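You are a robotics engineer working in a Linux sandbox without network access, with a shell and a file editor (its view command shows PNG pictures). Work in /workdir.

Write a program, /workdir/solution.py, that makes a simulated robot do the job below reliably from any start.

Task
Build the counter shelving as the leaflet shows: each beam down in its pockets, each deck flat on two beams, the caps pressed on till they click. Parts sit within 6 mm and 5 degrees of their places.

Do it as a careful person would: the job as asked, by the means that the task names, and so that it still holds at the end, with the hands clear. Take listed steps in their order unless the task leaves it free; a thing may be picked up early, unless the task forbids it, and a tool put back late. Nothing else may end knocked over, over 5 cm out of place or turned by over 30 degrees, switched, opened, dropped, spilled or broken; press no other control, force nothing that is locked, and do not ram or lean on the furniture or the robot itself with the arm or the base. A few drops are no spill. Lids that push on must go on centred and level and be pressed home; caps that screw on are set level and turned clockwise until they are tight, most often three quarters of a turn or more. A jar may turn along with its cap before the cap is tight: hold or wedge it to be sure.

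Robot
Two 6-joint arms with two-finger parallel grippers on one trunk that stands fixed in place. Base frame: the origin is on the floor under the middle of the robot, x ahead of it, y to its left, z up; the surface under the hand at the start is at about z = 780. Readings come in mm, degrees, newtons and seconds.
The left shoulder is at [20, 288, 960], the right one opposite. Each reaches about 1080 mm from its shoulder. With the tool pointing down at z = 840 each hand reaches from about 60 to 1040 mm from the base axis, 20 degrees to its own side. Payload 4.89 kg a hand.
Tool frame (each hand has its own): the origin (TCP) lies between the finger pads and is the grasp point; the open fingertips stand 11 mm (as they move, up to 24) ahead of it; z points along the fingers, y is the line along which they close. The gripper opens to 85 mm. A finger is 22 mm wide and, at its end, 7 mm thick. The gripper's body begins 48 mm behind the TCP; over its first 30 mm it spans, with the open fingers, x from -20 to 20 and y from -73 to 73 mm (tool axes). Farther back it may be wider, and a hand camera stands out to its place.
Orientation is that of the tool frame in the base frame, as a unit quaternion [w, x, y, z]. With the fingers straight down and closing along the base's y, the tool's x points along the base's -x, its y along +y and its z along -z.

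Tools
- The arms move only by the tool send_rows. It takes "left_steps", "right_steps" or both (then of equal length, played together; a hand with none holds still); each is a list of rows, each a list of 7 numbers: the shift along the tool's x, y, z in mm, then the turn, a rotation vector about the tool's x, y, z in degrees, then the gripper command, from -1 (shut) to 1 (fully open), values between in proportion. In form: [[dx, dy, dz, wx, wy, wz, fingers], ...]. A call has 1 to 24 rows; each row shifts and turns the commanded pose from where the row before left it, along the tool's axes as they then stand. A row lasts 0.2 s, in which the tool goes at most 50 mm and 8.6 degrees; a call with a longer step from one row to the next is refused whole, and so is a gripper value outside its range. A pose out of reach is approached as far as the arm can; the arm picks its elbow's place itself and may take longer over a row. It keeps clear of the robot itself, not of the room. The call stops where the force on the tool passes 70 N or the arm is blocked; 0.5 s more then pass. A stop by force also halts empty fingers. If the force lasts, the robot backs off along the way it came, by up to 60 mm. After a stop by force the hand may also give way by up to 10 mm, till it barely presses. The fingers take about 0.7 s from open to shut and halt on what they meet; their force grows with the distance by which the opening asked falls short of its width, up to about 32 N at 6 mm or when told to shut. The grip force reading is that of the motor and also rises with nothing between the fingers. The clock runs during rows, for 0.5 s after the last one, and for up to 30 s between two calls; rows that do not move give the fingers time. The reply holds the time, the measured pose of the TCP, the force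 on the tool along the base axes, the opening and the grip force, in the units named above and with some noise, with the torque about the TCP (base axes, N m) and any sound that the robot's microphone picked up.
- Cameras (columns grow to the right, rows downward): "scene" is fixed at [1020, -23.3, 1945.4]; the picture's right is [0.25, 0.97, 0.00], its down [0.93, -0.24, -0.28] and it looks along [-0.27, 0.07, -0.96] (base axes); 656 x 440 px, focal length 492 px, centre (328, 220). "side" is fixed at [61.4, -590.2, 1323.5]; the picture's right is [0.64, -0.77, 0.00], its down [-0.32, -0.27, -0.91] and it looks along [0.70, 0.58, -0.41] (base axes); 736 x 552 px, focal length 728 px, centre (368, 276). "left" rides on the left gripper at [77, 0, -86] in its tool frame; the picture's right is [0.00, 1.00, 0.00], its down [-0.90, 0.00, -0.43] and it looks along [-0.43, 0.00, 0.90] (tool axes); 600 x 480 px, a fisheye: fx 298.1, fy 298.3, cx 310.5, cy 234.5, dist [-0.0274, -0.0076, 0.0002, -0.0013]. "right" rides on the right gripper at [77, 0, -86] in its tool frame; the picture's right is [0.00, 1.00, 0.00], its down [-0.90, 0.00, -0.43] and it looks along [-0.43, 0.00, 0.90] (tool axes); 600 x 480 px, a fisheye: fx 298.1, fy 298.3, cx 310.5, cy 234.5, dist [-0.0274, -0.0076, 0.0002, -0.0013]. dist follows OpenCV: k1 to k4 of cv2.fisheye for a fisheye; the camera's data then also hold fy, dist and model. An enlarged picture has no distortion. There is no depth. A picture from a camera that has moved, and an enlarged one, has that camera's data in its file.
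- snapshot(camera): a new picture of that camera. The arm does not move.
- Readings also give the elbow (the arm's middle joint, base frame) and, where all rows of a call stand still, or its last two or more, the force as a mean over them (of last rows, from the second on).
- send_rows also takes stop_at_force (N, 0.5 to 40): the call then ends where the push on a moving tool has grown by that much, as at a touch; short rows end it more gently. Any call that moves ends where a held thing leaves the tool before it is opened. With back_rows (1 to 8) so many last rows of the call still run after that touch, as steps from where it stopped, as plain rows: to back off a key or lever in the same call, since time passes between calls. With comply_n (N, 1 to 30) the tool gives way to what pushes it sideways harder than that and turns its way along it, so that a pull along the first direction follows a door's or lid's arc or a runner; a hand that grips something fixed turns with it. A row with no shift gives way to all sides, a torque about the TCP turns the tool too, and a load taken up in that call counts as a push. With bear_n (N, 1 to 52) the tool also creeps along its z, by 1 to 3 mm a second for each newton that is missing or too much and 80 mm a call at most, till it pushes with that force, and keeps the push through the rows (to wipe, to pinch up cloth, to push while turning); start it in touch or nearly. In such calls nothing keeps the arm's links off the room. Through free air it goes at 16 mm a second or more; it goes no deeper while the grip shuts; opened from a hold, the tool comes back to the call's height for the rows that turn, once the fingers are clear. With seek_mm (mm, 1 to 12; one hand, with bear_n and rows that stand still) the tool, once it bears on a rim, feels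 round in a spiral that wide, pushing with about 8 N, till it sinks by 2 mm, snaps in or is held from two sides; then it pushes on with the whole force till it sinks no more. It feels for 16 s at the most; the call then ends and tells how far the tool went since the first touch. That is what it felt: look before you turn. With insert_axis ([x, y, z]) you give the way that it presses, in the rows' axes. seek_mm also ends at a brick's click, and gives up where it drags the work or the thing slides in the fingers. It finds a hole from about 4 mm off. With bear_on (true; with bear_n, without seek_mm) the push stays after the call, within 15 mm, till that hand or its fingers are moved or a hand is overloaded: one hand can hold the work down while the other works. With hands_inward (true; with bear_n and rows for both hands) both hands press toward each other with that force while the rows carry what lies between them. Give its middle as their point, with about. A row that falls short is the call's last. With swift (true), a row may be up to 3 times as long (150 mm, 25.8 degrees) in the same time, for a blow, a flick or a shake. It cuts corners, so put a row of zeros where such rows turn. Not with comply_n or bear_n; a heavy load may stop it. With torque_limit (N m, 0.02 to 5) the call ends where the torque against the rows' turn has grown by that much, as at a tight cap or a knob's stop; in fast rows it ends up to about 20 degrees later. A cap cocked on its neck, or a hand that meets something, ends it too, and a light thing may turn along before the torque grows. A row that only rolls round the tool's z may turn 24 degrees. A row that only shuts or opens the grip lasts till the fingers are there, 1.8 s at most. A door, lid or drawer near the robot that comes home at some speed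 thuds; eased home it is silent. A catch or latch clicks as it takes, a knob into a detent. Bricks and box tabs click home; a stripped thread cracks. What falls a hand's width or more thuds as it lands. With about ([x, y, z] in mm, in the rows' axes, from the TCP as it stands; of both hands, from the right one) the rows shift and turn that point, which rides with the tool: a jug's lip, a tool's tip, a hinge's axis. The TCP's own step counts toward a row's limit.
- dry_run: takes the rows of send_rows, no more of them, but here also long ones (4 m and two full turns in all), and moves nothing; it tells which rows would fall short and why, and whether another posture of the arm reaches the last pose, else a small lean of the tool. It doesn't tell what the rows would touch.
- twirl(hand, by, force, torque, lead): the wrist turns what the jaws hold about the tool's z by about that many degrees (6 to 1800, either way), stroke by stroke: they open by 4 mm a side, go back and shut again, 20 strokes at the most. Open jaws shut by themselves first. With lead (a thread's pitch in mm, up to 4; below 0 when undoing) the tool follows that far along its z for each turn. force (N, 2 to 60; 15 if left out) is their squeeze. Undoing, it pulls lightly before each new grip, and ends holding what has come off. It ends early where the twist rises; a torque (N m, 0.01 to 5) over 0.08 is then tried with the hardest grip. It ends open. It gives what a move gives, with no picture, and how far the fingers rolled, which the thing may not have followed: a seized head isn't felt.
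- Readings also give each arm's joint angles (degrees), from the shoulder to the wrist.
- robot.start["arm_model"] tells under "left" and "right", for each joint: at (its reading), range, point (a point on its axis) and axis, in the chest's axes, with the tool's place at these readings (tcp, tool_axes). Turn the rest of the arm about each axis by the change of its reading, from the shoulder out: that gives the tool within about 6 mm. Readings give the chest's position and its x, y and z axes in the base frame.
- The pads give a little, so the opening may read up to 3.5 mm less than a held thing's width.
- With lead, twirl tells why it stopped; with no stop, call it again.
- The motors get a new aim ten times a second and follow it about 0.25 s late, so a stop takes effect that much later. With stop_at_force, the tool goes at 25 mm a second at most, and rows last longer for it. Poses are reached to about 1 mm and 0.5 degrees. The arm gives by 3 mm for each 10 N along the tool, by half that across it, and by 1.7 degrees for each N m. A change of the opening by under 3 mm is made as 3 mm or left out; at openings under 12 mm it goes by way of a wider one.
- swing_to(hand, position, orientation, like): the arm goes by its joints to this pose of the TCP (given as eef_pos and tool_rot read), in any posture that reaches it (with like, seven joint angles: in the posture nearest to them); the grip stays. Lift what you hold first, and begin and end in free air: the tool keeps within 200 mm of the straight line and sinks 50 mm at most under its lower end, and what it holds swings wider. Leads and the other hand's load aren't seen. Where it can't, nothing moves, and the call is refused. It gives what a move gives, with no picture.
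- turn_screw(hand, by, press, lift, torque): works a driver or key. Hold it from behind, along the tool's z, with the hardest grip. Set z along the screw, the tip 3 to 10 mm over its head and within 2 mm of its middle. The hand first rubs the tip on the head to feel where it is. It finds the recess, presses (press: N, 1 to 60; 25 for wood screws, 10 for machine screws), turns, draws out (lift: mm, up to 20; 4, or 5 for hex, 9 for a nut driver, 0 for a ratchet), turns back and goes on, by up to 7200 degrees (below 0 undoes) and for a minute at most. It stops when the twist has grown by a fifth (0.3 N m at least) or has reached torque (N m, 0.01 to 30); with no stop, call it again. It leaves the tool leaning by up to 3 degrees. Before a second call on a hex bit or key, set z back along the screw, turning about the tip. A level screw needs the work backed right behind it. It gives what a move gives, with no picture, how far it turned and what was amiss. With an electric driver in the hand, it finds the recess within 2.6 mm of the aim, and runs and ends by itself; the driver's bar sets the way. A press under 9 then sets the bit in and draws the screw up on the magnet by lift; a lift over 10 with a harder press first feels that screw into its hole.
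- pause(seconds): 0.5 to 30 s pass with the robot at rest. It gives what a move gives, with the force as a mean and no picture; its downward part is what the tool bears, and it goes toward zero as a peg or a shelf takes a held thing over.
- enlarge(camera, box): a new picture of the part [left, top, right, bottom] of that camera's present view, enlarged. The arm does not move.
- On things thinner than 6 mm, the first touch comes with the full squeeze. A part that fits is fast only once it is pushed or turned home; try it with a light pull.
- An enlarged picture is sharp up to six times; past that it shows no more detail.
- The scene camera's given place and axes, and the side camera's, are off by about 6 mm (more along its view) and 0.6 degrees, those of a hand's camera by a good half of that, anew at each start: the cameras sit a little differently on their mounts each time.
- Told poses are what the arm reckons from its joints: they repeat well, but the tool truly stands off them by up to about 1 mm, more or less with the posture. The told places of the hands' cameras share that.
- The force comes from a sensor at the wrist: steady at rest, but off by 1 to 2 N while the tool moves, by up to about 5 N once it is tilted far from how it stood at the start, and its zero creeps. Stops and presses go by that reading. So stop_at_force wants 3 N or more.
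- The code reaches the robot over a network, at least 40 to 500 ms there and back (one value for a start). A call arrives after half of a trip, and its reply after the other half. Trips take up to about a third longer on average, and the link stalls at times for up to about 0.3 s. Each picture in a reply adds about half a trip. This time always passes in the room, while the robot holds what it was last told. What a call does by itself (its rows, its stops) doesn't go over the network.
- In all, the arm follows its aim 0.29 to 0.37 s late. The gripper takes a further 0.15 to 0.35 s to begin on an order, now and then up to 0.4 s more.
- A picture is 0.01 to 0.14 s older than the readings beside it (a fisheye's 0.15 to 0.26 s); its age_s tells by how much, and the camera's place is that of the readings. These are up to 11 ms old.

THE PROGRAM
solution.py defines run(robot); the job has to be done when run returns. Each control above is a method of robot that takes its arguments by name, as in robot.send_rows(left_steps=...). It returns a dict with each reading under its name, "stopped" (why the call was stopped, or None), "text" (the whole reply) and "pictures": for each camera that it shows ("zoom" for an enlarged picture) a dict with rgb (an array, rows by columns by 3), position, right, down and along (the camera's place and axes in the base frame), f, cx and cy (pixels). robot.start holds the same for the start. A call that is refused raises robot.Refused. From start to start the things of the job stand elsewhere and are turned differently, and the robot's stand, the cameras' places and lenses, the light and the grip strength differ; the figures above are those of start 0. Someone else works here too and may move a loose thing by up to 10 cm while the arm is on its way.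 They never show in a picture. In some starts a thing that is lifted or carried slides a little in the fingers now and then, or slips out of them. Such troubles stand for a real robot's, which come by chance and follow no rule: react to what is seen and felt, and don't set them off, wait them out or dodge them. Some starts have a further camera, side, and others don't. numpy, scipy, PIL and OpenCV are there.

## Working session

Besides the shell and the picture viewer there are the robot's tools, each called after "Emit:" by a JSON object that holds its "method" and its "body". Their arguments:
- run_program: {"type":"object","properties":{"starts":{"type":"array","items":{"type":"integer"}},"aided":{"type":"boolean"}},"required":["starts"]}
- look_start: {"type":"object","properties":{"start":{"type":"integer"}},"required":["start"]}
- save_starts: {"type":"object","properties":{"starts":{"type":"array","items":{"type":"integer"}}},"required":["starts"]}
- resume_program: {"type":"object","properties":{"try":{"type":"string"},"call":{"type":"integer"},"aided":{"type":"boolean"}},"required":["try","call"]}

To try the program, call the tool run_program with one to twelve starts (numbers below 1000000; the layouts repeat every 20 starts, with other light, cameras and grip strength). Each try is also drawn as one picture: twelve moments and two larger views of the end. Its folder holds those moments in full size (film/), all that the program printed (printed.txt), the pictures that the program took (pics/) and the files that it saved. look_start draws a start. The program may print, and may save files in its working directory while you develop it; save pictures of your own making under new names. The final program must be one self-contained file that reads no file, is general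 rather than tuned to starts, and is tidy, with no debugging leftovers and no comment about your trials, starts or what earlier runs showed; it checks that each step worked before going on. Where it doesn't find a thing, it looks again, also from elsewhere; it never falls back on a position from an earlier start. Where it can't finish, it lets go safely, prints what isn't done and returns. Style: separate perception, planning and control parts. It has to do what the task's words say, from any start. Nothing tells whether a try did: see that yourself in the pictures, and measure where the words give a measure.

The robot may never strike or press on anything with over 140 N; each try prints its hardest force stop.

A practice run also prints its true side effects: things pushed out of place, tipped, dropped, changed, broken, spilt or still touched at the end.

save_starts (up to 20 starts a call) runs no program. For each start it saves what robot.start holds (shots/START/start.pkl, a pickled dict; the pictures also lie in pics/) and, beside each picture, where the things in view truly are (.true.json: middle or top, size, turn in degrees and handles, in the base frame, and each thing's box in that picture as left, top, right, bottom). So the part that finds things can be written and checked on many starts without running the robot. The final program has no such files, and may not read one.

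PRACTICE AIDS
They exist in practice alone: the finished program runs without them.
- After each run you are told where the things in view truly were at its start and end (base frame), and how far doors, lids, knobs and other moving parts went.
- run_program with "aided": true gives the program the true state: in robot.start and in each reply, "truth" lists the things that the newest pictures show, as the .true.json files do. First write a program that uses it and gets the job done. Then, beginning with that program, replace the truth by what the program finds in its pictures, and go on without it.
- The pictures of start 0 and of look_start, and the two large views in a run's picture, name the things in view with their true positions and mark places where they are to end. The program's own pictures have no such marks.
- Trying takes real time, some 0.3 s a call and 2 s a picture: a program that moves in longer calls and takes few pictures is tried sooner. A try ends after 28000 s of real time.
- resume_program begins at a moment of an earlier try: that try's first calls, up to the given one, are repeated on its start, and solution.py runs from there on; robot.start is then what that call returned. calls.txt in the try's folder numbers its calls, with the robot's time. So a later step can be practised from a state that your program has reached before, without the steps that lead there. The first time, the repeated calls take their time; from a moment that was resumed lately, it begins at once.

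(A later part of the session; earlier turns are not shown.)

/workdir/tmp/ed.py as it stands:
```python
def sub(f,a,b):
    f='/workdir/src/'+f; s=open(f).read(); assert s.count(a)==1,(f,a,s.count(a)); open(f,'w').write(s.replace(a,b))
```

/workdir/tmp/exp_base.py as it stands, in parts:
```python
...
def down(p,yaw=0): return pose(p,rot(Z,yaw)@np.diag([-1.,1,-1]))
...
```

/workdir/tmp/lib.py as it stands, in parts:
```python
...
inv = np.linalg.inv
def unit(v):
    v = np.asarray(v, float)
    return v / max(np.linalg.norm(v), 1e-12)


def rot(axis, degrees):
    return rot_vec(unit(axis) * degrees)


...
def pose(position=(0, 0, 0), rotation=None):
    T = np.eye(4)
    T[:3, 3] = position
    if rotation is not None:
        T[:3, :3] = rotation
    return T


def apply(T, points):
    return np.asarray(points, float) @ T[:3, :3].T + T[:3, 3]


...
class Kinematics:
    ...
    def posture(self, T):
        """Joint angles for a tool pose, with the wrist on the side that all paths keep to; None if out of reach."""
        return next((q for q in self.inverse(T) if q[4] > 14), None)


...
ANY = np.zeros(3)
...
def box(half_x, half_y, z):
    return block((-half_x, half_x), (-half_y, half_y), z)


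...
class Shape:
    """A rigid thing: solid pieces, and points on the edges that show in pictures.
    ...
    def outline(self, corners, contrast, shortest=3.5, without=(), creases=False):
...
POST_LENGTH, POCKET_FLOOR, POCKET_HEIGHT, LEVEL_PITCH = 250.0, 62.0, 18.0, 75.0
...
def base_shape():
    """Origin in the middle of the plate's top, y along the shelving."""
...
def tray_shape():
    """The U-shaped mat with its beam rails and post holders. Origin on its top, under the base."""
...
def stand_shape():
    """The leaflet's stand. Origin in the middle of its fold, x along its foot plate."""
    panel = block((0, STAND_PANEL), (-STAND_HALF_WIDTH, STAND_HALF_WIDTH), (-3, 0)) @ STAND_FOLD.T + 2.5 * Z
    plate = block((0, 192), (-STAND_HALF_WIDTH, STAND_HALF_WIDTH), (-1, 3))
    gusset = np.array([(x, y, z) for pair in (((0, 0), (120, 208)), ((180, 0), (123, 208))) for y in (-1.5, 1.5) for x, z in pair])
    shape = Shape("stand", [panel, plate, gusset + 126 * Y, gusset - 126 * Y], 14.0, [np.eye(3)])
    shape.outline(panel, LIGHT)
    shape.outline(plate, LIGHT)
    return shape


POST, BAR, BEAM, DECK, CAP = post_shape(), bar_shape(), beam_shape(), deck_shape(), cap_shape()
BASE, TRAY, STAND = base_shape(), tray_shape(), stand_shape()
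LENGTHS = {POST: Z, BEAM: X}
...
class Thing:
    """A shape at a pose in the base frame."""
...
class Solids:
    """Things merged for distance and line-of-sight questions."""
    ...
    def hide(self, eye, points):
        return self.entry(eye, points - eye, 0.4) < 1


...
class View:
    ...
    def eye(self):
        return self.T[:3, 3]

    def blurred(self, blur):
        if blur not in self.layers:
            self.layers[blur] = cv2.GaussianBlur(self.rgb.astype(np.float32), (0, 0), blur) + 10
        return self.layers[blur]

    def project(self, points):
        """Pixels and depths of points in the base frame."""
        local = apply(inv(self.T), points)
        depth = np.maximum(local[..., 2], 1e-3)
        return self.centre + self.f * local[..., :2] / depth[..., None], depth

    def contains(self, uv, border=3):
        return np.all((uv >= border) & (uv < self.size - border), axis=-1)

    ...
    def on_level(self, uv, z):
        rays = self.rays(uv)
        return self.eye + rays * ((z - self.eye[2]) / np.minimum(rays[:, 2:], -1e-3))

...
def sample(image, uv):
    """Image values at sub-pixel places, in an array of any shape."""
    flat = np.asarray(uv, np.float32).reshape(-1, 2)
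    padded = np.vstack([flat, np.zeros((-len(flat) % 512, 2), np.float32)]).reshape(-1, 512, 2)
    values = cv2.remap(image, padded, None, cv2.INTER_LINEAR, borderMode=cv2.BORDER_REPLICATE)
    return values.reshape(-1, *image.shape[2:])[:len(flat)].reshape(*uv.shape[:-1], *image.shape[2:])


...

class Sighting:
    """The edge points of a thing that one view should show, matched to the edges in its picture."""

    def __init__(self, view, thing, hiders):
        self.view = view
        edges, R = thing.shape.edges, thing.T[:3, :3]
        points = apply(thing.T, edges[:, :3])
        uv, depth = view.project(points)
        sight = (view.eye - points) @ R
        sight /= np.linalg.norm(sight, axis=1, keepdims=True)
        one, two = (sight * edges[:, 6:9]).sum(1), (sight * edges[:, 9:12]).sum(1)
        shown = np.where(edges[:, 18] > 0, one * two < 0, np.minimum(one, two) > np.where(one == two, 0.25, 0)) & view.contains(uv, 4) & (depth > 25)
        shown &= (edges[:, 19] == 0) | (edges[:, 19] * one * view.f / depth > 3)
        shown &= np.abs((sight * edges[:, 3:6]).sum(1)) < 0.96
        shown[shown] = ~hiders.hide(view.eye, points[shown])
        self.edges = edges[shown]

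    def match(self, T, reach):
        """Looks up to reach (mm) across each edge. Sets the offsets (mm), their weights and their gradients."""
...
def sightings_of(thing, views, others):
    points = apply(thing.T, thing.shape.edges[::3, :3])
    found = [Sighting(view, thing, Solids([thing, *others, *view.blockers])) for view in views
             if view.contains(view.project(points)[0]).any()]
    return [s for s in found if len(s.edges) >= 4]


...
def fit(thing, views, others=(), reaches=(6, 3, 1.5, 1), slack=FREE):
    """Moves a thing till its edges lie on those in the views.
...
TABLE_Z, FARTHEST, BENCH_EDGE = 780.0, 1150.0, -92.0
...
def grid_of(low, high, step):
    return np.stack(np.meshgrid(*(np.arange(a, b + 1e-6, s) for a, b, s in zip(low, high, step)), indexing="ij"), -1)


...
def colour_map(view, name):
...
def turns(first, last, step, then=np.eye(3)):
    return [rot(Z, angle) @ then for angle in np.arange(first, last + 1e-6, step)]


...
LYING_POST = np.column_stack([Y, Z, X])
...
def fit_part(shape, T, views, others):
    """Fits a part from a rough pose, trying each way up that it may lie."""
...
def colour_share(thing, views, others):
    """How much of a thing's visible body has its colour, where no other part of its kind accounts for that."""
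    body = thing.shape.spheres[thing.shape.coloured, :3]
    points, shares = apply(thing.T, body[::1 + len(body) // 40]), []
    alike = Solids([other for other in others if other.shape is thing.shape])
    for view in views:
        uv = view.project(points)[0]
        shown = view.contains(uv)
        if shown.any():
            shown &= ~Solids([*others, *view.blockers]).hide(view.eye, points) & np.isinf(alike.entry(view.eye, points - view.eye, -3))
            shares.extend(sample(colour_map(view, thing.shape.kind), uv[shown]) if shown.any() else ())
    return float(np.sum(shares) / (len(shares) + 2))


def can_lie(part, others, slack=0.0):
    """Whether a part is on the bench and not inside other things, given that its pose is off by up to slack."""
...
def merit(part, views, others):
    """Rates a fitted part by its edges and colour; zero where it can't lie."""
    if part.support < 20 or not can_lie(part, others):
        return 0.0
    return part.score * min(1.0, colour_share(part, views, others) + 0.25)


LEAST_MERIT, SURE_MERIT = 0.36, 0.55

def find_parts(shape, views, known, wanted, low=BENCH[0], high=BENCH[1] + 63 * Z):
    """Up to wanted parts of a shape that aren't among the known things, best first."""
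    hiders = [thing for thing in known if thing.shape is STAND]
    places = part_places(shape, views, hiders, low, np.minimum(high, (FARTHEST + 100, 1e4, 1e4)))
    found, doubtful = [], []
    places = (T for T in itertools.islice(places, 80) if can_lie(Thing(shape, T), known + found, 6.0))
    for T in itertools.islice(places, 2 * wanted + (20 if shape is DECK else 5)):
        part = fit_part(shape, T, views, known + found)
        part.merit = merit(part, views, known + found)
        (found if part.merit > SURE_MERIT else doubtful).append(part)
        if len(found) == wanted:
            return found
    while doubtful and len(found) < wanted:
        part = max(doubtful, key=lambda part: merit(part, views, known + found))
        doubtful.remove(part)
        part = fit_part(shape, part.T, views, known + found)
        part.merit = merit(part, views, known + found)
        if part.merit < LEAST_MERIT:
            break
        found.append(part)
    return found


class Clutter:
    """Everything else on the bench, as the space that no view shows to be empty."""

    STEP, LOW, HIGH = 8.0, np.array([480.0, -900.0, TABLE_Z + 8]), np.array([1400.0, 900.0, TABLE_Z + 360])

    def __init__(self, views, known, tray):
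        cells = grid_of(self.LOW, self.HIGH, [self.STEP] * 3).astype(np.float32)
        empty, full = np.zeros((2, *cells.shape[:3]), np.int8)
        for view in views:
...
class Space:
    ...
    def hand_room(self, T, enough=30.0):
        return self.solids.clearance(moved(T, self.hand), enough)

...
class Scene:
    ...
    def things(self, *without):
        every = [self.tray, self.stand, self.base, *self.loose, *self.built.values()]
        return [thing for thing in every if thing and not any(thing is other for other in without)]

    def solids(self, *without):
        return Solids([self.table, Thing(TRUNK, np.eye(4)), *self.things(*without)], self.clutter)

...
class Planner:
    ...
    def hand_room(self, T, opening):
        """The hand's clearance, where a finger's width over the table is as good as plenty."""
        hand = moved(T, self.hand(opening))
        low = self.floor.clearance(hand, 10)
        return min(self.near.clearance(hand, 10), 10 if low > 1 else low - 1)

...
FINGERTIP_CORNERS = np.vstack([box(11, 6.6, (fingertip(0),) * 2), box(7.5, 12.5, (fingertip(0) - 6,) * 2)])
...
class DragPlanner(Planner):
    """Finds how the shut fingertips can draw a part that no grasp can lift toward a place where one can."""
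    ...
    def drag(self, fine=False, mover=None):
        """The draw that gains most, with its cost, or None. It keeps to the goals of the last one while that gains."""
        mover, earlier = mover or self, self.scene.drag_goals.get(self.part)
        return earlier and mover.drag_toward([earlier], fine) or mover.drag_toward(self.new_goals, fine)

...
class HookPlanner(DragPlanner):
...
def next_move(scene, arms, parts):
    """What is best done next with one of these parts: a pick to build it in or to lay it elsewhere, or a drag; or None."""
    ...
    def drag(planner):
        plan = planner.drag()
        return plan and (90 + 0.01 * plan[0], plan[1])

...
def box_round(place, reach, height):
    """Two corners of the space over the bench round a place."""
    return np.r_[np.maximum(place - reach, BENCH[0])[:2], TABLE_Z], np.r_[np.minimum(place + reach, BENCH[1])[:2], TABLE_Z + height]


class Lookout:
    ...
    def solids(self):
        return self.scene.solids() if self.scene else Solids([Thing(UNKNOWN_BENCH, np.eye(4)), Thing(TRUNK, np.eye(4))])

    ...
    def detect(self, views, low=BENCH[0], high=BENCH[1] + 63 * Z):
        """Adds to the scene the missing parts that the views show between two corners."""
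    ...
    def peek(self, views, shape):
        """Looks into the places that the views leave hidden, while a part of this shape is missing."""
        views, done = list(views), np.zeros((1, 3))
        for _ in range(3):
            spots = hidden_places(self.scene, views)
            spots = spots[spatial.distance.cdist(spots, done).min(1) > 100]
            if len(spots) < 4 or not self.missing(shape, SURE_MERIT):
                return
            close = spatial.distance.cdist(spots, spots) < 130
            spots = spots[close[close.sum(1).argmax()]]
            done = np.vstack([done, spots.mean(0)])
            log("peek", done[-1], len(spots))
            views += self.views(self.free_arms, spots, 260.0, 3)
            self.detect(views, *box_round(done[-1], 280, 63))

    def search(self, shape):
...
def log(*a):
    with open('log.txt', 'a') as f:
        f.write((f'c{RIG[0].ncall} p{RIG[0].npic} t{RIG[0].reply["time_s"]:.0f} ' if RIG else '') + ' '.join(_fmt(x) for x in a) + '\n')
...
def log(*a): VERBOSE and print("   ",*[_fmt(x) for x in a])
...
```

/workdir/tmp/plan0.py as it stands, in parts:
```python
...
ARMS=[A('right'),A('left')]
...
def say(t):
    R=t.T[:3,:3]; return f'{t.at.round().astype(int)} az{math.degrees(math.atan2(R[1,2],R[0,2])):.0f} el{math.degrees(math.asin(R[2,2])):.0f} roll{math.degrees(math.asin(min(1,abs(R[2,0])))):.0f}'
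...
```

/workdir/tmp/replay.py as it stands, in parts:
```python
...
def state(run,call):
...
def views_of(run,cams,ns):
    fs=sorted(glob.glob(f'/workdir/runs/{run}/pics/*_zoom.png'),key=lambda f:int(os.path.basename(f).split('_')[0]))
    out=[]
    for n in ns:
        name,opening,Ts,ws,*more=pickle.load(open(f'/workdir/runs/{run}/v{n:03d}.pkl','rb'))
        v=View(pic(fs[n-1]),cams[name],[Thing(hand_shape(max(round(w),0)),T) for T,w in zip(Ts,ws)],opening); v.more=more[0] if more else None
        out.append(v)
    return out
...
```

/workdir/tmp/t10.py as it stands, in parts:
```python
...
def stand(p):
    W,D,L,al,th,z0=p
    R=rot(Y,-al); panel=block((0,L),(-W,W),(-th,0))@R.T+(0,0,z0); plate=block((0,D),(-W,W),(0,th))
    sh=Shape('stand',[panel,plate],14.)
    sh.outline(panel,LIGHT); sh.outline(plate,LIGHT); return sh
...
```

View /workdir/tmp/m1.png

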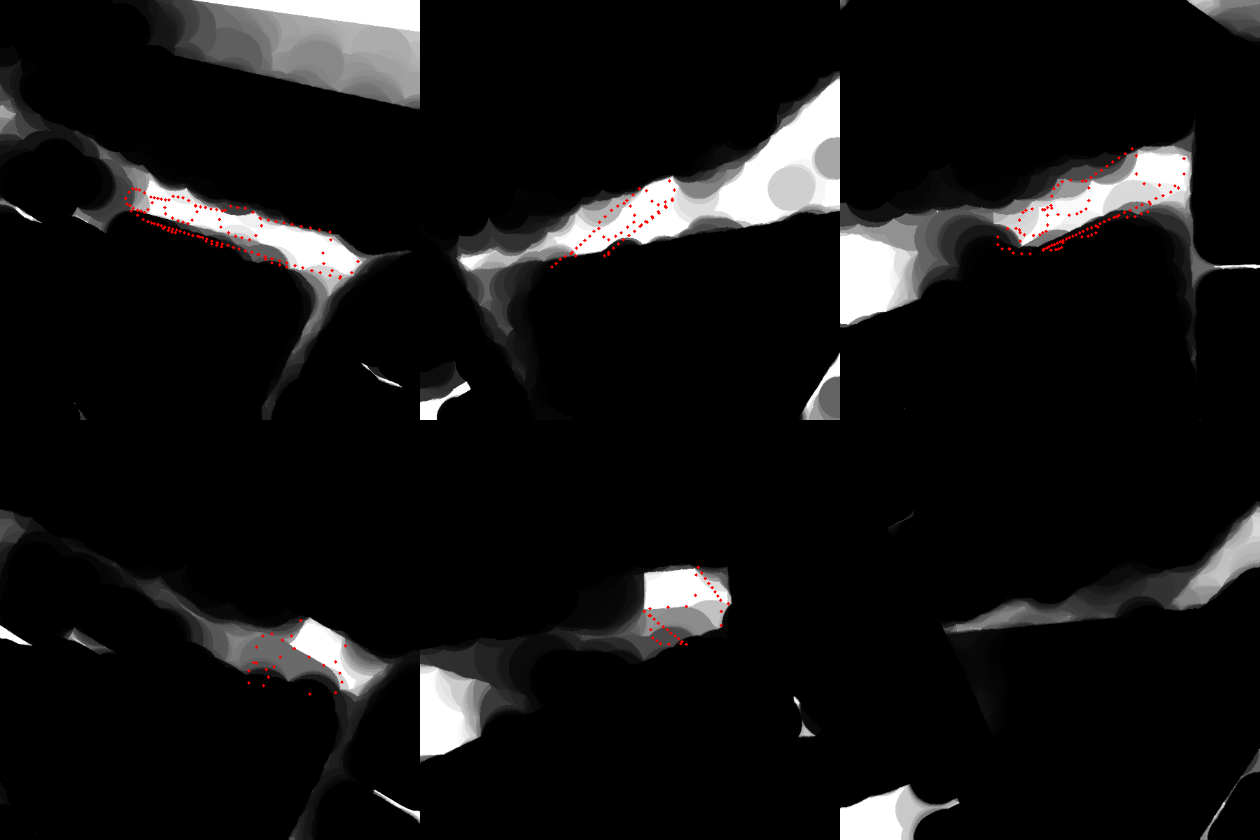

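```bash
cd /workdir; sed -n 1,135p src/c_shapes.py
```

```text
# ---------------------------------------------------------------- shapes (mm)

CORNER_SIGNS = np.array(list(itertools.product((-1, 1), repeat=3)), float)
FACE_CORNERS = [(0, 1, 3, 2), (4, 6, 7, 5), (0, 4, 5, 1), (2, 3, 7, 6), (0, 2, 6, 4), (1, 5, 7, 3)]

# What sets a surface off from its surroundings, as weights on log red, green and blue.
ANY = np.zeros(3)
LIGHT = np.ones(3) / 3
DARK = -LIGHT
TEAL = np.array([-1.0, 0.5, 0.5])
ORANGE = np.array([1.0, -0.5, -0.5]) * 0.6


def block(x, y, z):
    return np.array(list(itertools.product(sorted(x), sorted(y), sorted(z))), float)


def box(half_x, half_y, z):
    return block((-half_x, half_x), (-half_y, half_y), z)


def padded(points, margin):
    return (np.reshape(points, (-1, 1, 3)) + margin * CORNER_SIGNS).reshape(-1, 3)


def tapered(half_low, half_high, z):
    corners = box(1, 1, z)
    corners[0::2, :2] *= half_low
    corners[1::2, :2] *= half_high
    return corners


def planes_of(corners):
    """Outward planes (normal, offset) of a six-sided piece."""
    faces = corners[FACE_CORNERS]
    normals = np.cross(faces[:, 2] - faces[:, 0], faces[:, 3] - faces[:, 1])
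    normals /= np.linalg.norm(normals, axis=1, keepdims=True)
    middles = faces.mean(1)
    normals *= np.sign(((middles - corners.mean(0)) * normals).sum(1))[:, None]
    return np.column_stack([normals, (normals * middles).sum(1)])


def fill(corners, radius):
    """Spheres (x, y, z, r) that stand in for a box."""
    low, high = corners.min(0), corners.max(0)
    radius = min(radius, (high - low).min() / 2)
    rows = [np.linspace(a + radius, b - radius, 1 + math.ceil((b - a - 2 * radius) / max(1.2 * radius, 4.5) - 0.01))
            for a, b in zip(low, high)]
    return np.array([[*p, radius] for p in itertools.product(*rows)])


class Shape:
    """A rigid thing: solid pieces, and points on the edges that show in pictures.

    An edge point has a place, a tangent, the normals of its two faces, the way out of the
    surface and the surface's contrast. Outline points show only where one face is turned away."""

    def __init__(self, kind, solids, spacing=6.0, symmetries=None):
        self.kind, self.solids, self.spacing = kind, np.array(solids), spacing
        self.planes = np.array([planes_of(c) for c in solids])
        self.symmetries = [pose(rotation=R) for R in symmetries or (np.eye(3), rot(Z, 180))]
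        self.edges = np.zeros((0, 20))
        self.spheres, self.coloured = np.zeros((0, 4)), slice(None)

    def line(self, a, b, face, other, out, contrast, outline, detail=0.0):
        a, b = np.asarray(a, float), np.asarray(b, float)
        count = max(1, round(np.linalg.norm(b - a) / self.spacing))
        rows = [[*(a + (b - a) * (i + 0.5) / count), *unit(b - a), *face, *other, *unit(out), *contrast, outline, detail]
                for i in range(count)]
        self.edges = np.vstack([self.edges, rows])

    def outline(self, corners, contrast, shortest=3.5, without=(), creases=False):
        normals = planes_of(corners)[:, :3]
        for i, j in itertools.combinations(range(6), 2):
            ends = corners[sorted(set(FACE_CORNERS[i]) & set(FACE_CORNERS[j]))]
            if len(ends) == 2 and np.linalg.norm(ends[1] - ends[0]) >= shortest and not {i, j} & set(without):
                self.line(*ends, normals[i], normals[j], normals[i] + normals[j], contrast, True)
                if creases:
                    self.line(*ends, normals[i], normals[j], normals[i] + normals[j], ANY, False)

    def patch(self, points, normal, contrast, detail=0.0, closed=True, hole=False):
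        """The border of a flat patch; detail is its least size, for views too coarse to show it."""
        points = np.asarray(points, float)
        for a, b in list(zip(points, np.roll(points, -1, 0)))[:None if closed else -1]:
            out = np.cross(b - a, normal)
            out *= math.copysign(1, out @ (a - points.mean(0))) * (-1 if hole else 1)
            self.line(a, b, normal, normal, out, contrast, False, detail)


POST_LENGTH, POCKET_FLOOR, POCKET_HEIGHT, LEVEL_PITCH = 250.0, 62.0, 18.0, 75.0
SOCKET_X, SOCKET_Y, SOCKET_DEPTH, PLATE_THICKNESS, MAT_THICKNESS = 40.0, 110.0, 34.0, 8.0, 8.0
BEAM_HEIGHT, DECK_CLEAT, CAP_HEIGHT, CAP_ROOF = 22.0, 7.0, 18.0, 5.5


def post_shape():
    """Origin in the middle, z toward the top end, x toward the pockets."""
    pockets = [block((10 * s, 22 * s), (-6, 6), (-67 + LEVEL_PITCH * k, -45 + LEVEL_PITCH * k))
               for k in range(3) for s in (-1, 1)]
    shape = Shape("post", [box(10, 7, (-125, 125))] + pockets, 7.0)
    shape.outline(box(10, 7, (-122.5, 122.5)), DARK, without=(4, 5))
    shape.outline(tapered((9, 6), (10, 7), (-125, -122.5)), DARK)
    shape.outline(tapered((10, 7), (9, 6), (122.5, 125)), DARK)
    for pocket in pockets:
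        shape.outline(pocket, ANY)
    for side, k in itertools.product((-1, 1), range(10)):
        z, y = -73.0 + 19 * k, 7.0 * side
        head = [(3.5 * math.sin(a), y, z - 3.5 * math.cos(a)) for a in np.radians([45, 135, 225, 315])]
        shape.patch(np.array(head) * [1.29, 1, 1.29] - [0, 0, 0.29 * z], side * Y, LIGHT, 5.0, closed=False)
        shape.line((-1.5, y, z - 7.6), (1.5, y, z - 7.6), side * Y, side * Y, -Z, LIGHT, False, 3.0)
    shape.spheres = np.vstack([fill(shape.solids[0], 7)] + [fill(p, 6) for p in pockets])
    shape.coloured = np.abs(shape.spheres[:, 0]) < 10
    return shape


def bar_shape():
    """A post's long edges alone."""
    shape = Shape("post", [box(10, 7, (-125, 125))], 12.0)
    shape.outline(box(10, 7, (-108, 108)), DARK, without=(4, 5))
    return shape


def beam_shape():
    """Origin in the middle, x along the beam, z up. The end tabs taper to an edge that is flush with the underside."""
    tabs = [block((85.5 * s, 98.5 * s), (-1.5, 1.5), (-11, 8)) for s in (-1, 1)]
    shape = Shape("beam", [box(85.5, 4, (-11, 11))] + tabs, 5.0)
    shape.outline(box(85.4, 3.85, (-10.85, 10.85)), TEAL, without=(0, 1), creases=True)
    for s, tab in zip((-1, 1), tabs):
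        shape.outline(block((86 * s, 98.4 * s), (-1.4, 1.4), (-10.7, 8)), TEAL, 2.0, without=((1 - s) // 2,))
        for side in (-Y, Y):
            shape.patch([(x * s, 1.5 * side[1], -8.4) for x in (86, 98)], side, ANY, 2.5, closed=False)
    shape.spheres = np.vstack([fill(shape.solids[0], 4)] + [fill(t, 1.5) for t in tabs])
    return shape
```

```bash
cd /workdir/tmp; python3 - <<'E'
from ed import sub
sub('c_shapes.py','''def bar_shape():''','''def glossy_post_shape(post):
    """A post's edges as they show from low over the bench, where its top mirrors the light."""
    shape = Shape("post", post.solids, 3.5)
    for piece in (box(9.8, 6.8, (-124.8, 124.8)), *post.solids[1:]):
        shape.outline(piece, ANY, creases=True)
    return shape


def bar_shape():''')
sub('c_shapes.py',"BASE, TRAY, STAND = base_shape(), tray_shape(), stand_shape()","BASE, TRAY, STAND, GLOSSY_POST = base_shape(), tray_shape(), stand_shape(), glossy_post_shape(POST)")
sub('e_fit.py','''        edges, R = thing.shape.edges, thing.T[:3, :3]
        points = apply(thing.T, edges[:, :3])
''','''        edges, R = (GLOSSY_POST if grazes(view, thing) else thing.shape).edges, thing.T[:3, :3]
        points = apply(thing.T, edges[:, :3])
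''')
sub('e_fit.py','''class Sighting:''','''def grazes(view, thing):
    """Whether a view looks from low down at a post that lies flat."""
    return thing.shape is POST and abs(thing.T[2, 1]) > 0.9 and 0 < unit(view.eye - thing.at)[2] < 0.4


class Sighting:''')
sub('f_find.py','''class Clutter:''','''def dark_ends(view, known):
    """Yields the places on the table, clearest first, where a view from low down shows a patch like a post's end."""
    spots = view.on_level(grid_of((0, 0), view.size - 1, (4, 4)).reshape(-1, 2), TABLE_Z)
    spots = spots[np.abs(np.linalg.norm(spots - view.eye, axis=1) - 300) < 220]
    ahead = (spots - view.eye) * (1, 1, 0)
    ahead /= np.linalg.norm(ahead, axis=1, keepdims=True)
    lightness = np.log(view.blurred(1.5).mean(2))

    def light(sides, aheads, ups):
        return np.mean([sample(lightness, view.project(spots + a * np.cross(Z, ahead) + b * ahead + c * Z)[0])
                        for a, b, c in itertools.product(sides, aheads, ups)], 0)

    around = [light((-7, 0, 7), (-5, -10), [0]), light((-7, 0, 7), [0], (15.5, 17)), np.maximum(*(light([a], [0], (3, 7, 11)) for a in (-13, 13)))]
    scores = np.min(around, 0) - light((-7, 0, 7), [0], (2, 7, 12)) if len(spots) else np.zeros(0)
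    spots = spots[np.argsort(-scores)][:np.count_nonzero(scores > 0.1)]
    spots = spots[~Solids([*known, *view.blockers]).hide(view.eye, spots + 7 * Z)]
    while len(spots):
        yield spots[0]
        spots = spots[np.linalg.norm(spots - spots[0], axis=1) > 30]


def find_low_post(views, known):
    """A post that lies flat on the table and shows one end to a view from low down, or None."""
    guesses, flat = [], np.array([30.0, 0.7, 30.0, 0.3, 20.0, 0.7])
    for view in (view for view in views if view.eye[2] < TABLE_Z + 130):
        for end in itertools.islice(dark_ends(view, known), 3):
            bearing = math.degrees(math.atan2(*(end - view.eye)[1::-1]))
            guesses += [Thing(POST, pose(end + 7 * Z, R) @ pose(POST_LENGTH / 2 * Z, rot(Y, flip)))
                        for R in turns(bearing - 63, bearing + 63, 7, LYING_POST) for flip in (0, 180)]
    tries = [fit(guess, views, known, (6, 4, 2), flat) for guess in guesses if can_lie(guess, known, 3.0)]
    tries = [fit(tried, views, known, (4, 3, 1.5, 1), flat) for tried in sorted(tries, key=lambda tried: -tried.score)[:8]]
    for tried in tries:
        tried.merit = merit(tried, views, known)
        log("  low", tried.T, tried.score, tried.support, tried.merit)
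    return max((tried for tried in tries if tried.merit > LEAST_MERIT), key=lambda tried: tried.merit, default=None)


class Clutter:''')
E
cat lib.py | head -20; cat > w15.py <<'E'
from replay import *
import lib
lib.log=lambda *a: print(*[say(Thing(POST,x)) if isinstance(x,np.ndarray) and x.shape==(4,4) else np.round(x,2) if isinstance(x,float) else x for x in a])
rows=[]
for run,call,ns,at,az in(('031_start107',47,[17,18,19],(1010,46,787),63),('031_start119',45,[17,18,19],(976,20,787),96)):
  sc,cams=state(run,call); vs=views_of(run,cams,ns); al=views_of(run,cams,range(1,17))+vs; oth=sc.things()
  for flip in(0,180):
    T=pose(at,rot(Z,az+flip)@LYING_POST)
    f=fit(Thing(POST,T),vs,oth); print(flip,say(f),f.score,f.support,colour_share(f,vs,oth),merit(f,vs,oth),merit(f,al,oth))
    if not flip: good=f
  print('ends',apply(good.T,np.array([-125*Z,125*Z])).round())
  for v in vs: print([e.round() for e in itertools.islice(dark_ends(v,oth),5)])
  t0=time.time(); find_low_post(vs,oth); print(time.time()-t0)
  ms=[]
  for v in vs:
    m=(255*(v.rgb[...,::-1]/160.).clip(0,1)**.6).astype(np.uint8).copy()
    for s in sightings_of(good,[v],oth):
        s.match(good.T,1)
        for u,w,o in zip(v.project(apply(good.T,s.edges[:,:3]))[0],s.weight,s.offset): cv2.circle(m,tuple(int(a) for a in u),1,(0,255,0) if w>.5 and abs(o)<.7 else (0,0,255),-1)
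    ms.append(m)
  rows.append(np.hstack(ms))
cv2.imwrite('m1.png',cv2.resize(np.vstack(rows),None,fx=.9,fy=.9))
E
python3 w15.py
```

```text
import contextlib
import copy
import functools
import heapq
import itertools
import math

import cv2
import numpy as np
from scipy import ndimage, optimize, sparse, spatial
from scipy.spatial.transform import Rotation

X, Y, Z = np.eye(3)
inv = np.linalg.inv


def unit(v):
    v = np.asarray(v, float)
    return v / max(np.linalg.norm(v), 1e-12)

0 [1010   43  787] az62 el-0 roll1 0.6682119296075749 529.8920601788069 0.8760830760002136 0.6682119296075749 0.6682119296075749
180 [1012   43  787] az-118 el0 roll0 0.5543506101512949 436.2739301890691 0.8595623970031738 0.5543506101512949 0.5543506101512949
ends [[ 953.  -68.  787.]
 [1068.  154.  787.]]
[array([1011.,   10.,  780.]), array([954., -73., 780.]), array([982., -44., 780.]), array([1054.,   95.,  780.]), array([1078.,  -31.,  780.])]
[array([1065.,  153.,  780.]), array([1033.,  107.,  780.]), array([1034.,  171.,  780.]), array([958., 227., 780.]), array([1142.,  -66.,  780.])]
[array([954., -74., 780.]), array([985., -43., 780.]), array([1015.,   10.,  780.]), array([1081.,   10.,  780.]), array([1014.,   60.,  780.])]
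  low [1010   41  787] az63 el-0 roll1 0.66 525.0 0.66
  low [1010   41  787] az63 el-0 roll1 0.66 524.07 0.66
  low [1007   43  786] az65 el-1 roll1 0.6 446.03 0.6
  low [1012   43  787] az-118 el0 roll0 0.56 443.83 0.56
  low [1012   43  787] az-118 el0 roll0 0.55 439.93 0.55
  low [1015   39  787] az60 el-1 roll1 0.51 420.88 0.51
  low [1005   43  785] az-114 el1 roll1 0.49 360.92 0.49
  low [1032   72  787] az66 el-0 roll1 0.45 328.88 0.45
12.212796688079834
0 [975  19 787] az96 el-1 roll0 0.6837112318476789 99.13812861791344 0.41825878620147705 0.4568960379068466 0.48387734341820765
180 [975  22 788] az-84 el-1 roll0 0.5272463137806975 88.57738071515718 0.3815625011920929 0.33298900067564835 0.35103591593250727
ends [[ 988. -105.  788.]
 [ 963.  143.  786.]]
[array([ 988., -106.,  780.]), array([1028.,   53.,  780.]), array([1057.,  -33.,  780.]), array([1029.,   83.,  780.]), array([965., -75., 780.])]
[array([ 988., -105.,  780.]), array([1083.,  -34.,  780.]), array([1046.,  -33.,  780.]), array([1012.,  -83.,  780.]), array([1102.,  -72.,  780.])]
[array([957., 172., 780.]), array([1008.,  137.,  780.]), array([1089.,   71.,  780.]), array([1116.,   52.,  780.]), array([1161.,   19.,  780.])]
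  low [975  20 787] az96 el-0 roll0 0.67 97.8 0.47
  low [975  20 787] az96 el-0 roll0 0.68 104.57 0.47
  low [975  21 788] az-84 el-0 roll0 0.52 83.28 0.33
  low [986  25 786] az91 el-0 roll0 0.42 74.26 0.26
  low [975  21 788] az-84 el-0 roll0 0.52 85.86 0.33
  low [986  25 786] az91 el-0 roll0 0.41 72.4 0.25
  low [985  24 787] az-88 el-0 roll0 0.38 70.8 0.22
  low [1054   80  786] az140 el1 roll0 0.4 275.29 0.13
10.885900497436523
```

View /workdir/tmp/m1.png

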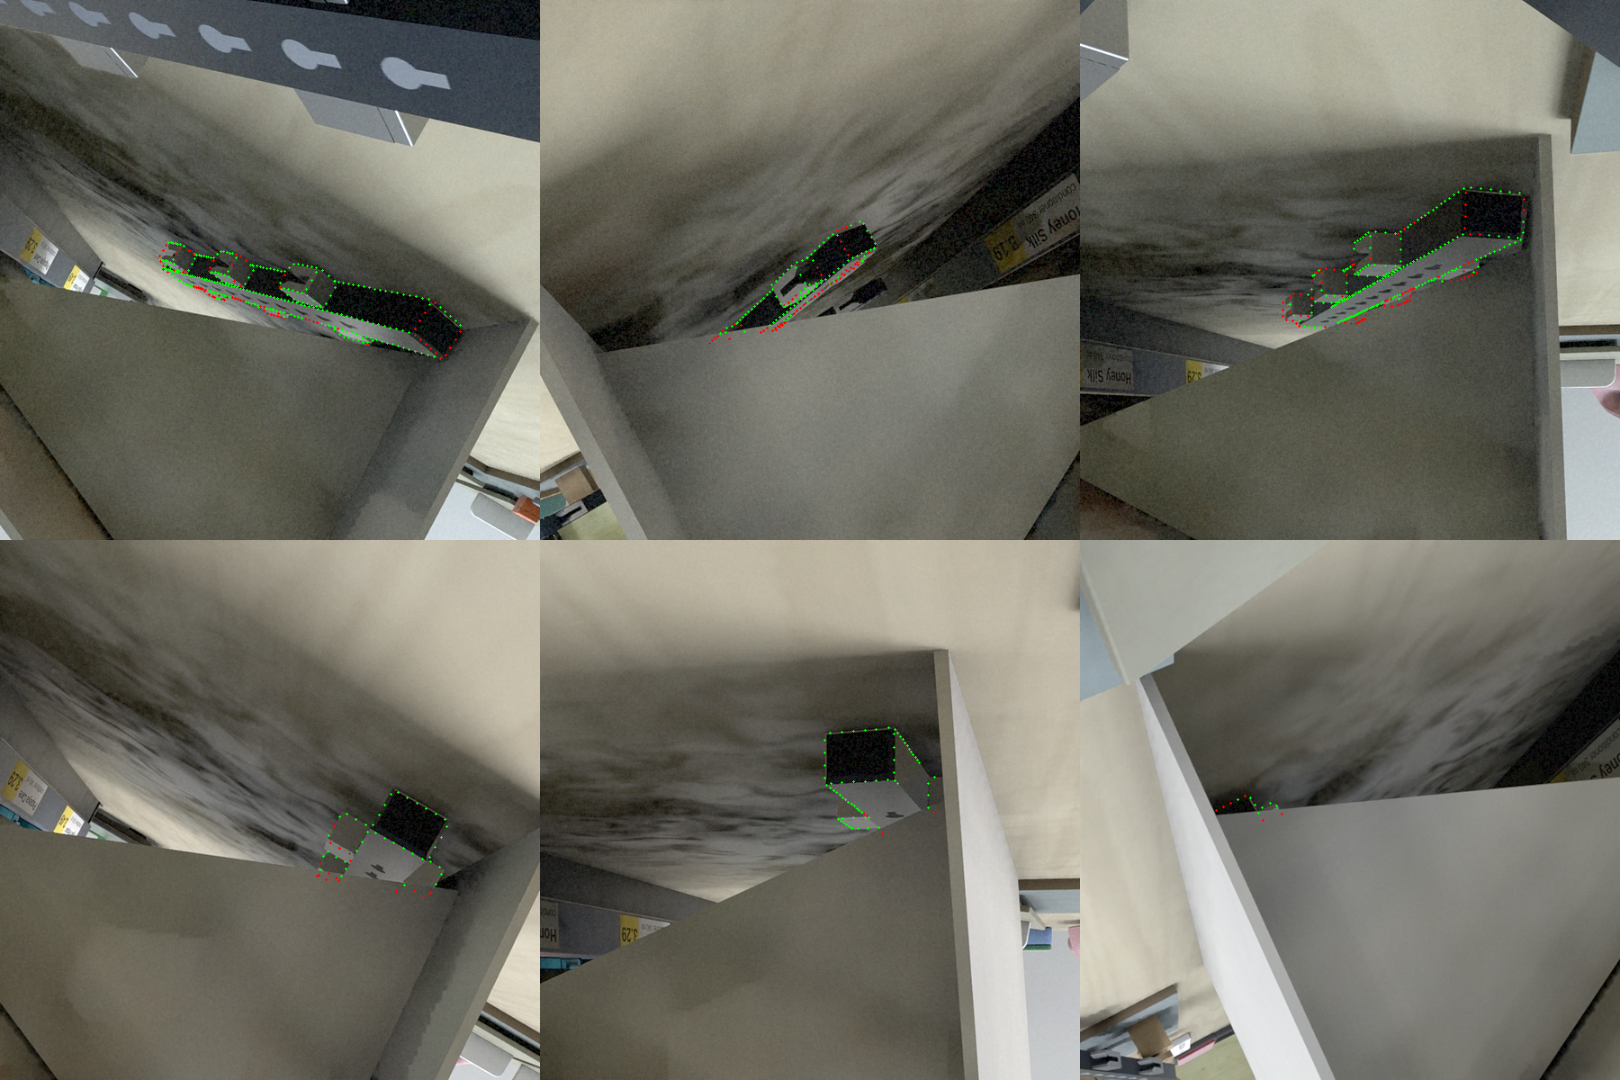

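```bash
cd /workdir/tmp; python3 - <<'E'
from ed import sub
sub('f_find.py','''            shares.extend(sample(colour_map(view, thing.shape.kind), uv[shown]) if shown.any() else ())
''','''            shares.extend(np.minimum((1 + grazes(view, thing)) * sample(colour_map(view, thing.shape.kind), uv), 1)[shown])
''')
sub('m_watch.py','''            views += self.views(self.free_arms, spots, 260.0, 3)
            self.detect(views, *box_round(done[-1], 280, 63))
''','''            views += self.views(self.free_arms, spots, 260.0, 3)
            self.detect(views, *box_round(done[-1], 280, 63))
''')
sub('f_find.py','''        if len(found) == wanted:
            return found
    while doubtful''','''        if len(found) == wanted:
            return found
    doubtful += low_posts(views, known + found) if shape is POST else []
    while doubtful''')
sub('f_find.py','''        part = fit_part(shape, part.T, views, known + found)
        part.merit = merit(part, views, known + found)
        if part.merit''','''        tries = [part, fit_part(shape, part.T, views, known + found)]
        part.merit, part.T = max(((merit(tried, views, known + found), tried.T) for tried in tries), key=lambda pair: pair[0])
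        if part.merit''')
s=open('/workdir/src/f_find.py').read()
a=s.index('def dark_ends'); b=s.index('class Clutter:')
blk=s[a:b]; s=s[:a]+s[b:]
c=blk.index('def find_low_post')
blk=blk[:c]+'''def low_posts(views, known):
    """The best fits of a post that lies flat on the table and shows one end to a view from low down."""
    views, guesses, flat = [view for view in views if view.eye[2] < TABLE_Z + 130], [], np.array([30.0, 0.7, 30.0, 0.3, 20.0, 0.7])
    for view in views:
        for end in itertools.islice(dark_ends(view, known), 3):
            bearing = math.degrees(math.atan2(*(end - view.eye)[1::-1]))
            guesses += [Thing(POST, pose(end + 7 * Z, R) @ pose(POST_LENGTH / 2 * Z, rot(Y, flip)))
                        for R in turns(bearing - 63, bearing + 63, 7, LYING_POST) for flip in (0, 180)]
    tries = [fit(guess, views, known, (6, 4, 2), flat) for guess in guesses if can_lie(guess, known, 3.0)]
    return [fit(tried, views, known, (4, 3, 1.5, 1), flat) for tried in sorted(tries, key=lambda tried: -merit(tried, views, known))[:8]]


'''
i=s.index('LEAST_MERIT, SURE_MERIT')
s=s[:i]+blk+s[i:]
open('/workdir/src/f_find.py','w').write(s)
E
cat > w16.py <<'E'
from replay import *
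import lib
rows=[]
for run,call,ns,at,az in(('031_start107',47,[17,18,19],(1010,46,787),63),('031_start119',45,[17,18,19],(976,20,787),96)):
  sc,cams=state(run,call); vs=views_of(run,cams,ns); al=views_of(run,cams,range(1,17))+vs; oth=sc.things()
  lo,hi=box_round(np.array([1022,80,796.]),280,63); t0=time.time()
  for f in find_parts(POST,al,oth,2,lo,hi): print(say(f),f.merit,time.time()-t0)
  st=fit(sc.stand,al,[t for t in oth if t is not sc.stand],(5,3,2,1)); print(sc.stand.T.round(3),(inv(sc.stand.T)@st.T).round(3),st.score)
  ms=[]
  for v in vs:
    m=(255*(v.rgb[...,::-1]/160.).clip(0,1)**.6).astype(np.uint8).copy()
    for T,col in((sc.stand.T,(0,0,255)),(st.T,(0,255,0))):
      for so in STAND.solids:
        for i,j in itertools.combinations(range(8),2):
            if bin(i^j).count('1')==1:
                u,d=v.project(apply(T,np.linspace(so[i],so[j],40)))
                for x in u[d>30]:
                    if v.contains(x): cv2.circle(m,tuple(int(a) for a in x),1,col,-1)
    ms.append(m)
  rows.append(np.hstack(ms))
cv2.imwrite('m1.png',cv2.resize(np.vstack(rows),None,fx=.9,fy=.9))
E
python3 w16.py
```

```text
[1010   41  787] az63 el-0 roll1 0.6620480226474393 22.240095615386963
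[1073  196  823] az-2 el20 roll12 0.40791393334897125 22.240169763565063
[[  0.05   0.01   1.   932.05]
 [ -0.     1.    -0.01  99.61]
 [ -1.    -0.     0.05 973.59]
 [  0.     0.     0.     1.  ]] [[ 1.   -0.    0.   -0.15]
 [ 0.    1.    0.   -0.15]
 [-0.   -0.    1.    0.23]
 [ 0.    0.    0.    1.  ]] 0.721712387097253
[975  20 787] az96 el-0 roll0 0.6006493948821431 18.710143089294434
[[  0.08  -0.09   0.99 929.91]
 [  0.01   1.     0.09  52.78]
 [ -1.     0.     0.08 973.16]
 [  0.     0.     0.     1.  ]] [[ 1.    0.   -0.    0.07]
 [-0.    1.   -0.    0.06]
 [ 0.    0.    1.    0.03]
 [ 0.    0.    0.    1.  ]] 0.7162023653706843
```

View /workdir/tmp/m1.png

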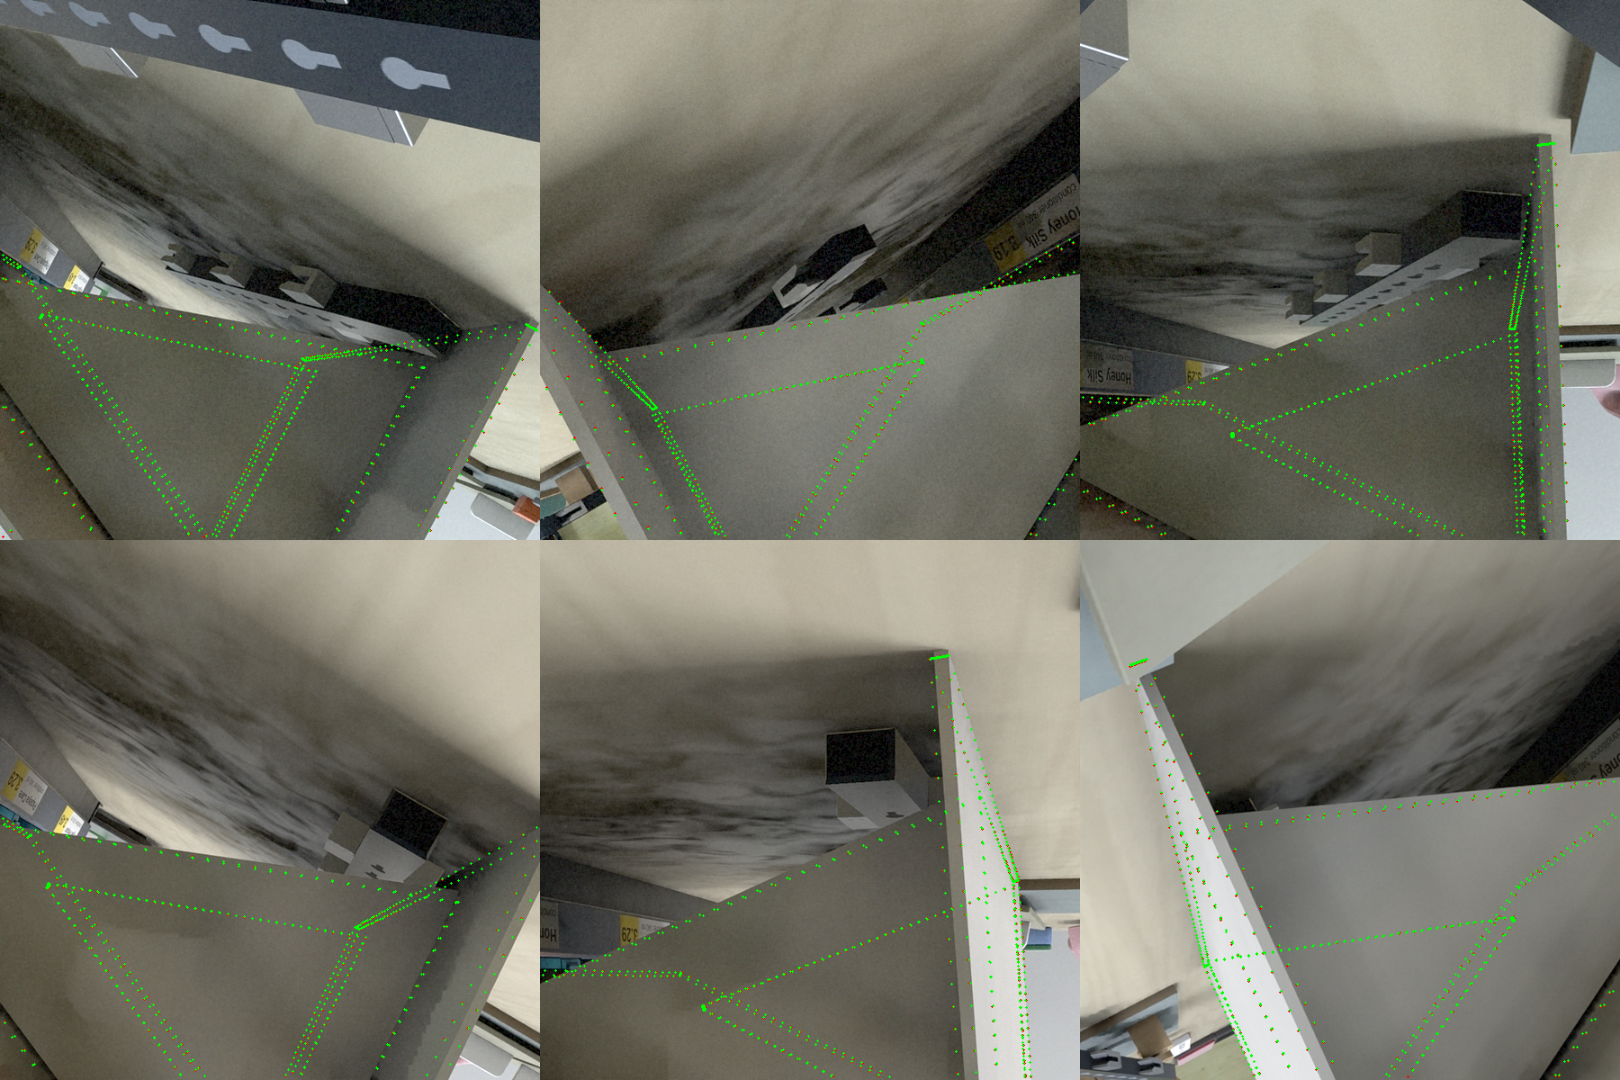

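```bash
cd /workdir/tmp; python3 - <<'E'
from ed import sub
sub('c_shapes.py',"((180, 0), (123, 208))","((183, 0), (123, 208))")
E
cat w10.py; cat > w17.py <<'E'
from replay import *
import lib
run,call,at,az={'7':('030_start107',184,(1010,46,787),63),'19':('030_start119',138,(976,20,787),96)}[sys.argv[1]]
sc,cams=state(run,call); p=Thing(POST,pose(at,rot(Z,az)@LYING_POST)); sc.loose=[t for t in sc.loose if t.shape is not POST]+[p]
for k in range(7):
    t0=time.time(); m=next_move(sc,ARMS,[p]); how='plain'
    if not m:
        d=DragPlanner(sc,p,ARMS).drag(True); m=d and d[1]; how='fine'
    if not m: print('none'); break
    if isinstance(m,Pick): print('pick',m.cost,time.time()-t0); break
    T=m.tools[0]; tip=apply(T,FINGERTIP_CORNERS); tip=tip[tip[:,2].argmin()]
    print(how,m.arm.side,'pressed',m.pressed,'tip in part',apply(inv(p.T),tip).round(),'z',T[:3,2].round(2),'way',(m.tools[-1][:3,3]-T[:3,3]).round(),'room',DragPlanner(sc,p,ARMS).hand_room(T,0),'q',m.arm.kinematics.posture(T).round(),'->',say(Thing(POST,m.end)),round(time.time()-t0),flush=True)
    p.T=m.end; sc.drag_goals[p]=m.goals
E
python3 w17.py 7 > o7.txt & python3 w17.py 19; wait; cat o7.txt
```

```text
from w9 import *
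import w9
ang=lambda z:f'az{math.degrees(math.atan2(z[1],z[0])):.0f} p{math.degrees(math.asin(-z[2])):.0f}'
def sim(name,sc,post):
    msg=f'== {name} {say(post)}\n'; ims=[]
    for it in range(4):
        t0=time.time(); mv=next_move(sc,ARMS,[post])
        if isinstance(mv,Pick): msg+='  PICK\n'; break
        pl=DragPlanner(sc,post,ARMS); d=(0,mv) if mv else pl.drag(fine=True)
        if not d: msg+='  no more\n'; break
        dr=d[1]; T=dr.tools[0]
        msg+=f'  {"coarse" if mv else "fine"} {"press" if dr.pressed else "push"} {dr.arm.side} c{d[0]:.0f} n{len(dr.tools)-1} tool {ang(T[:3,2])} y {T[:3,1].round(2)} tip {apply(T,24*Z).round()} step {(dr.tools[-1]-dr.tools[0])[:3,3].round()} q {dr.arm.kinematics.posture(T).round()} room {pl.hand_room(T,0):.1f} {time.time()-t0:.0f}s\n'
        im,px=top(sc,[Thing(POST,dr.end),Thing(hand_shape(0),T)],title=name,S=.7,x0=800,yw=900); ims.append(im)
        post.T=dr.end; sc.drag_goals[post]=dr.goals
    return msg,ims
w9.sim=sim
if __name__=='__main__':
    from multiprocessing import Pool
    cv2.setNumThreads(1); ims=[]
    for m,i in Pool(2).imap(job,[7,19,('029_start117',303)]): print(m,flush=True); ims+=i
    cv2.imwrite('m2.png',grid(ims,3))
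fine right pressed True tip in part [ -19.    7. -122.] z [ 0.15  0.8  -0.57] way [   0. -210.    0.] room 8.395815470588591 q [ -1.  82.  21. 117.  36.  17.] -> [ 987 -189  787] az91 el0 roll0 116
pick 78.27473965224061 1.317293405532837
fine right pressed True tip in part [ -19.    7. -113.] z [ 0.12  0.81 -0.57] way [   0. -210.    0.] room 4.134954072213873 q [  1.  77.  32. 122.  36.  16.] -> [ 980 -155  787] az78 el0 roll0 91
pick 53.0 1.2822895050048828
```

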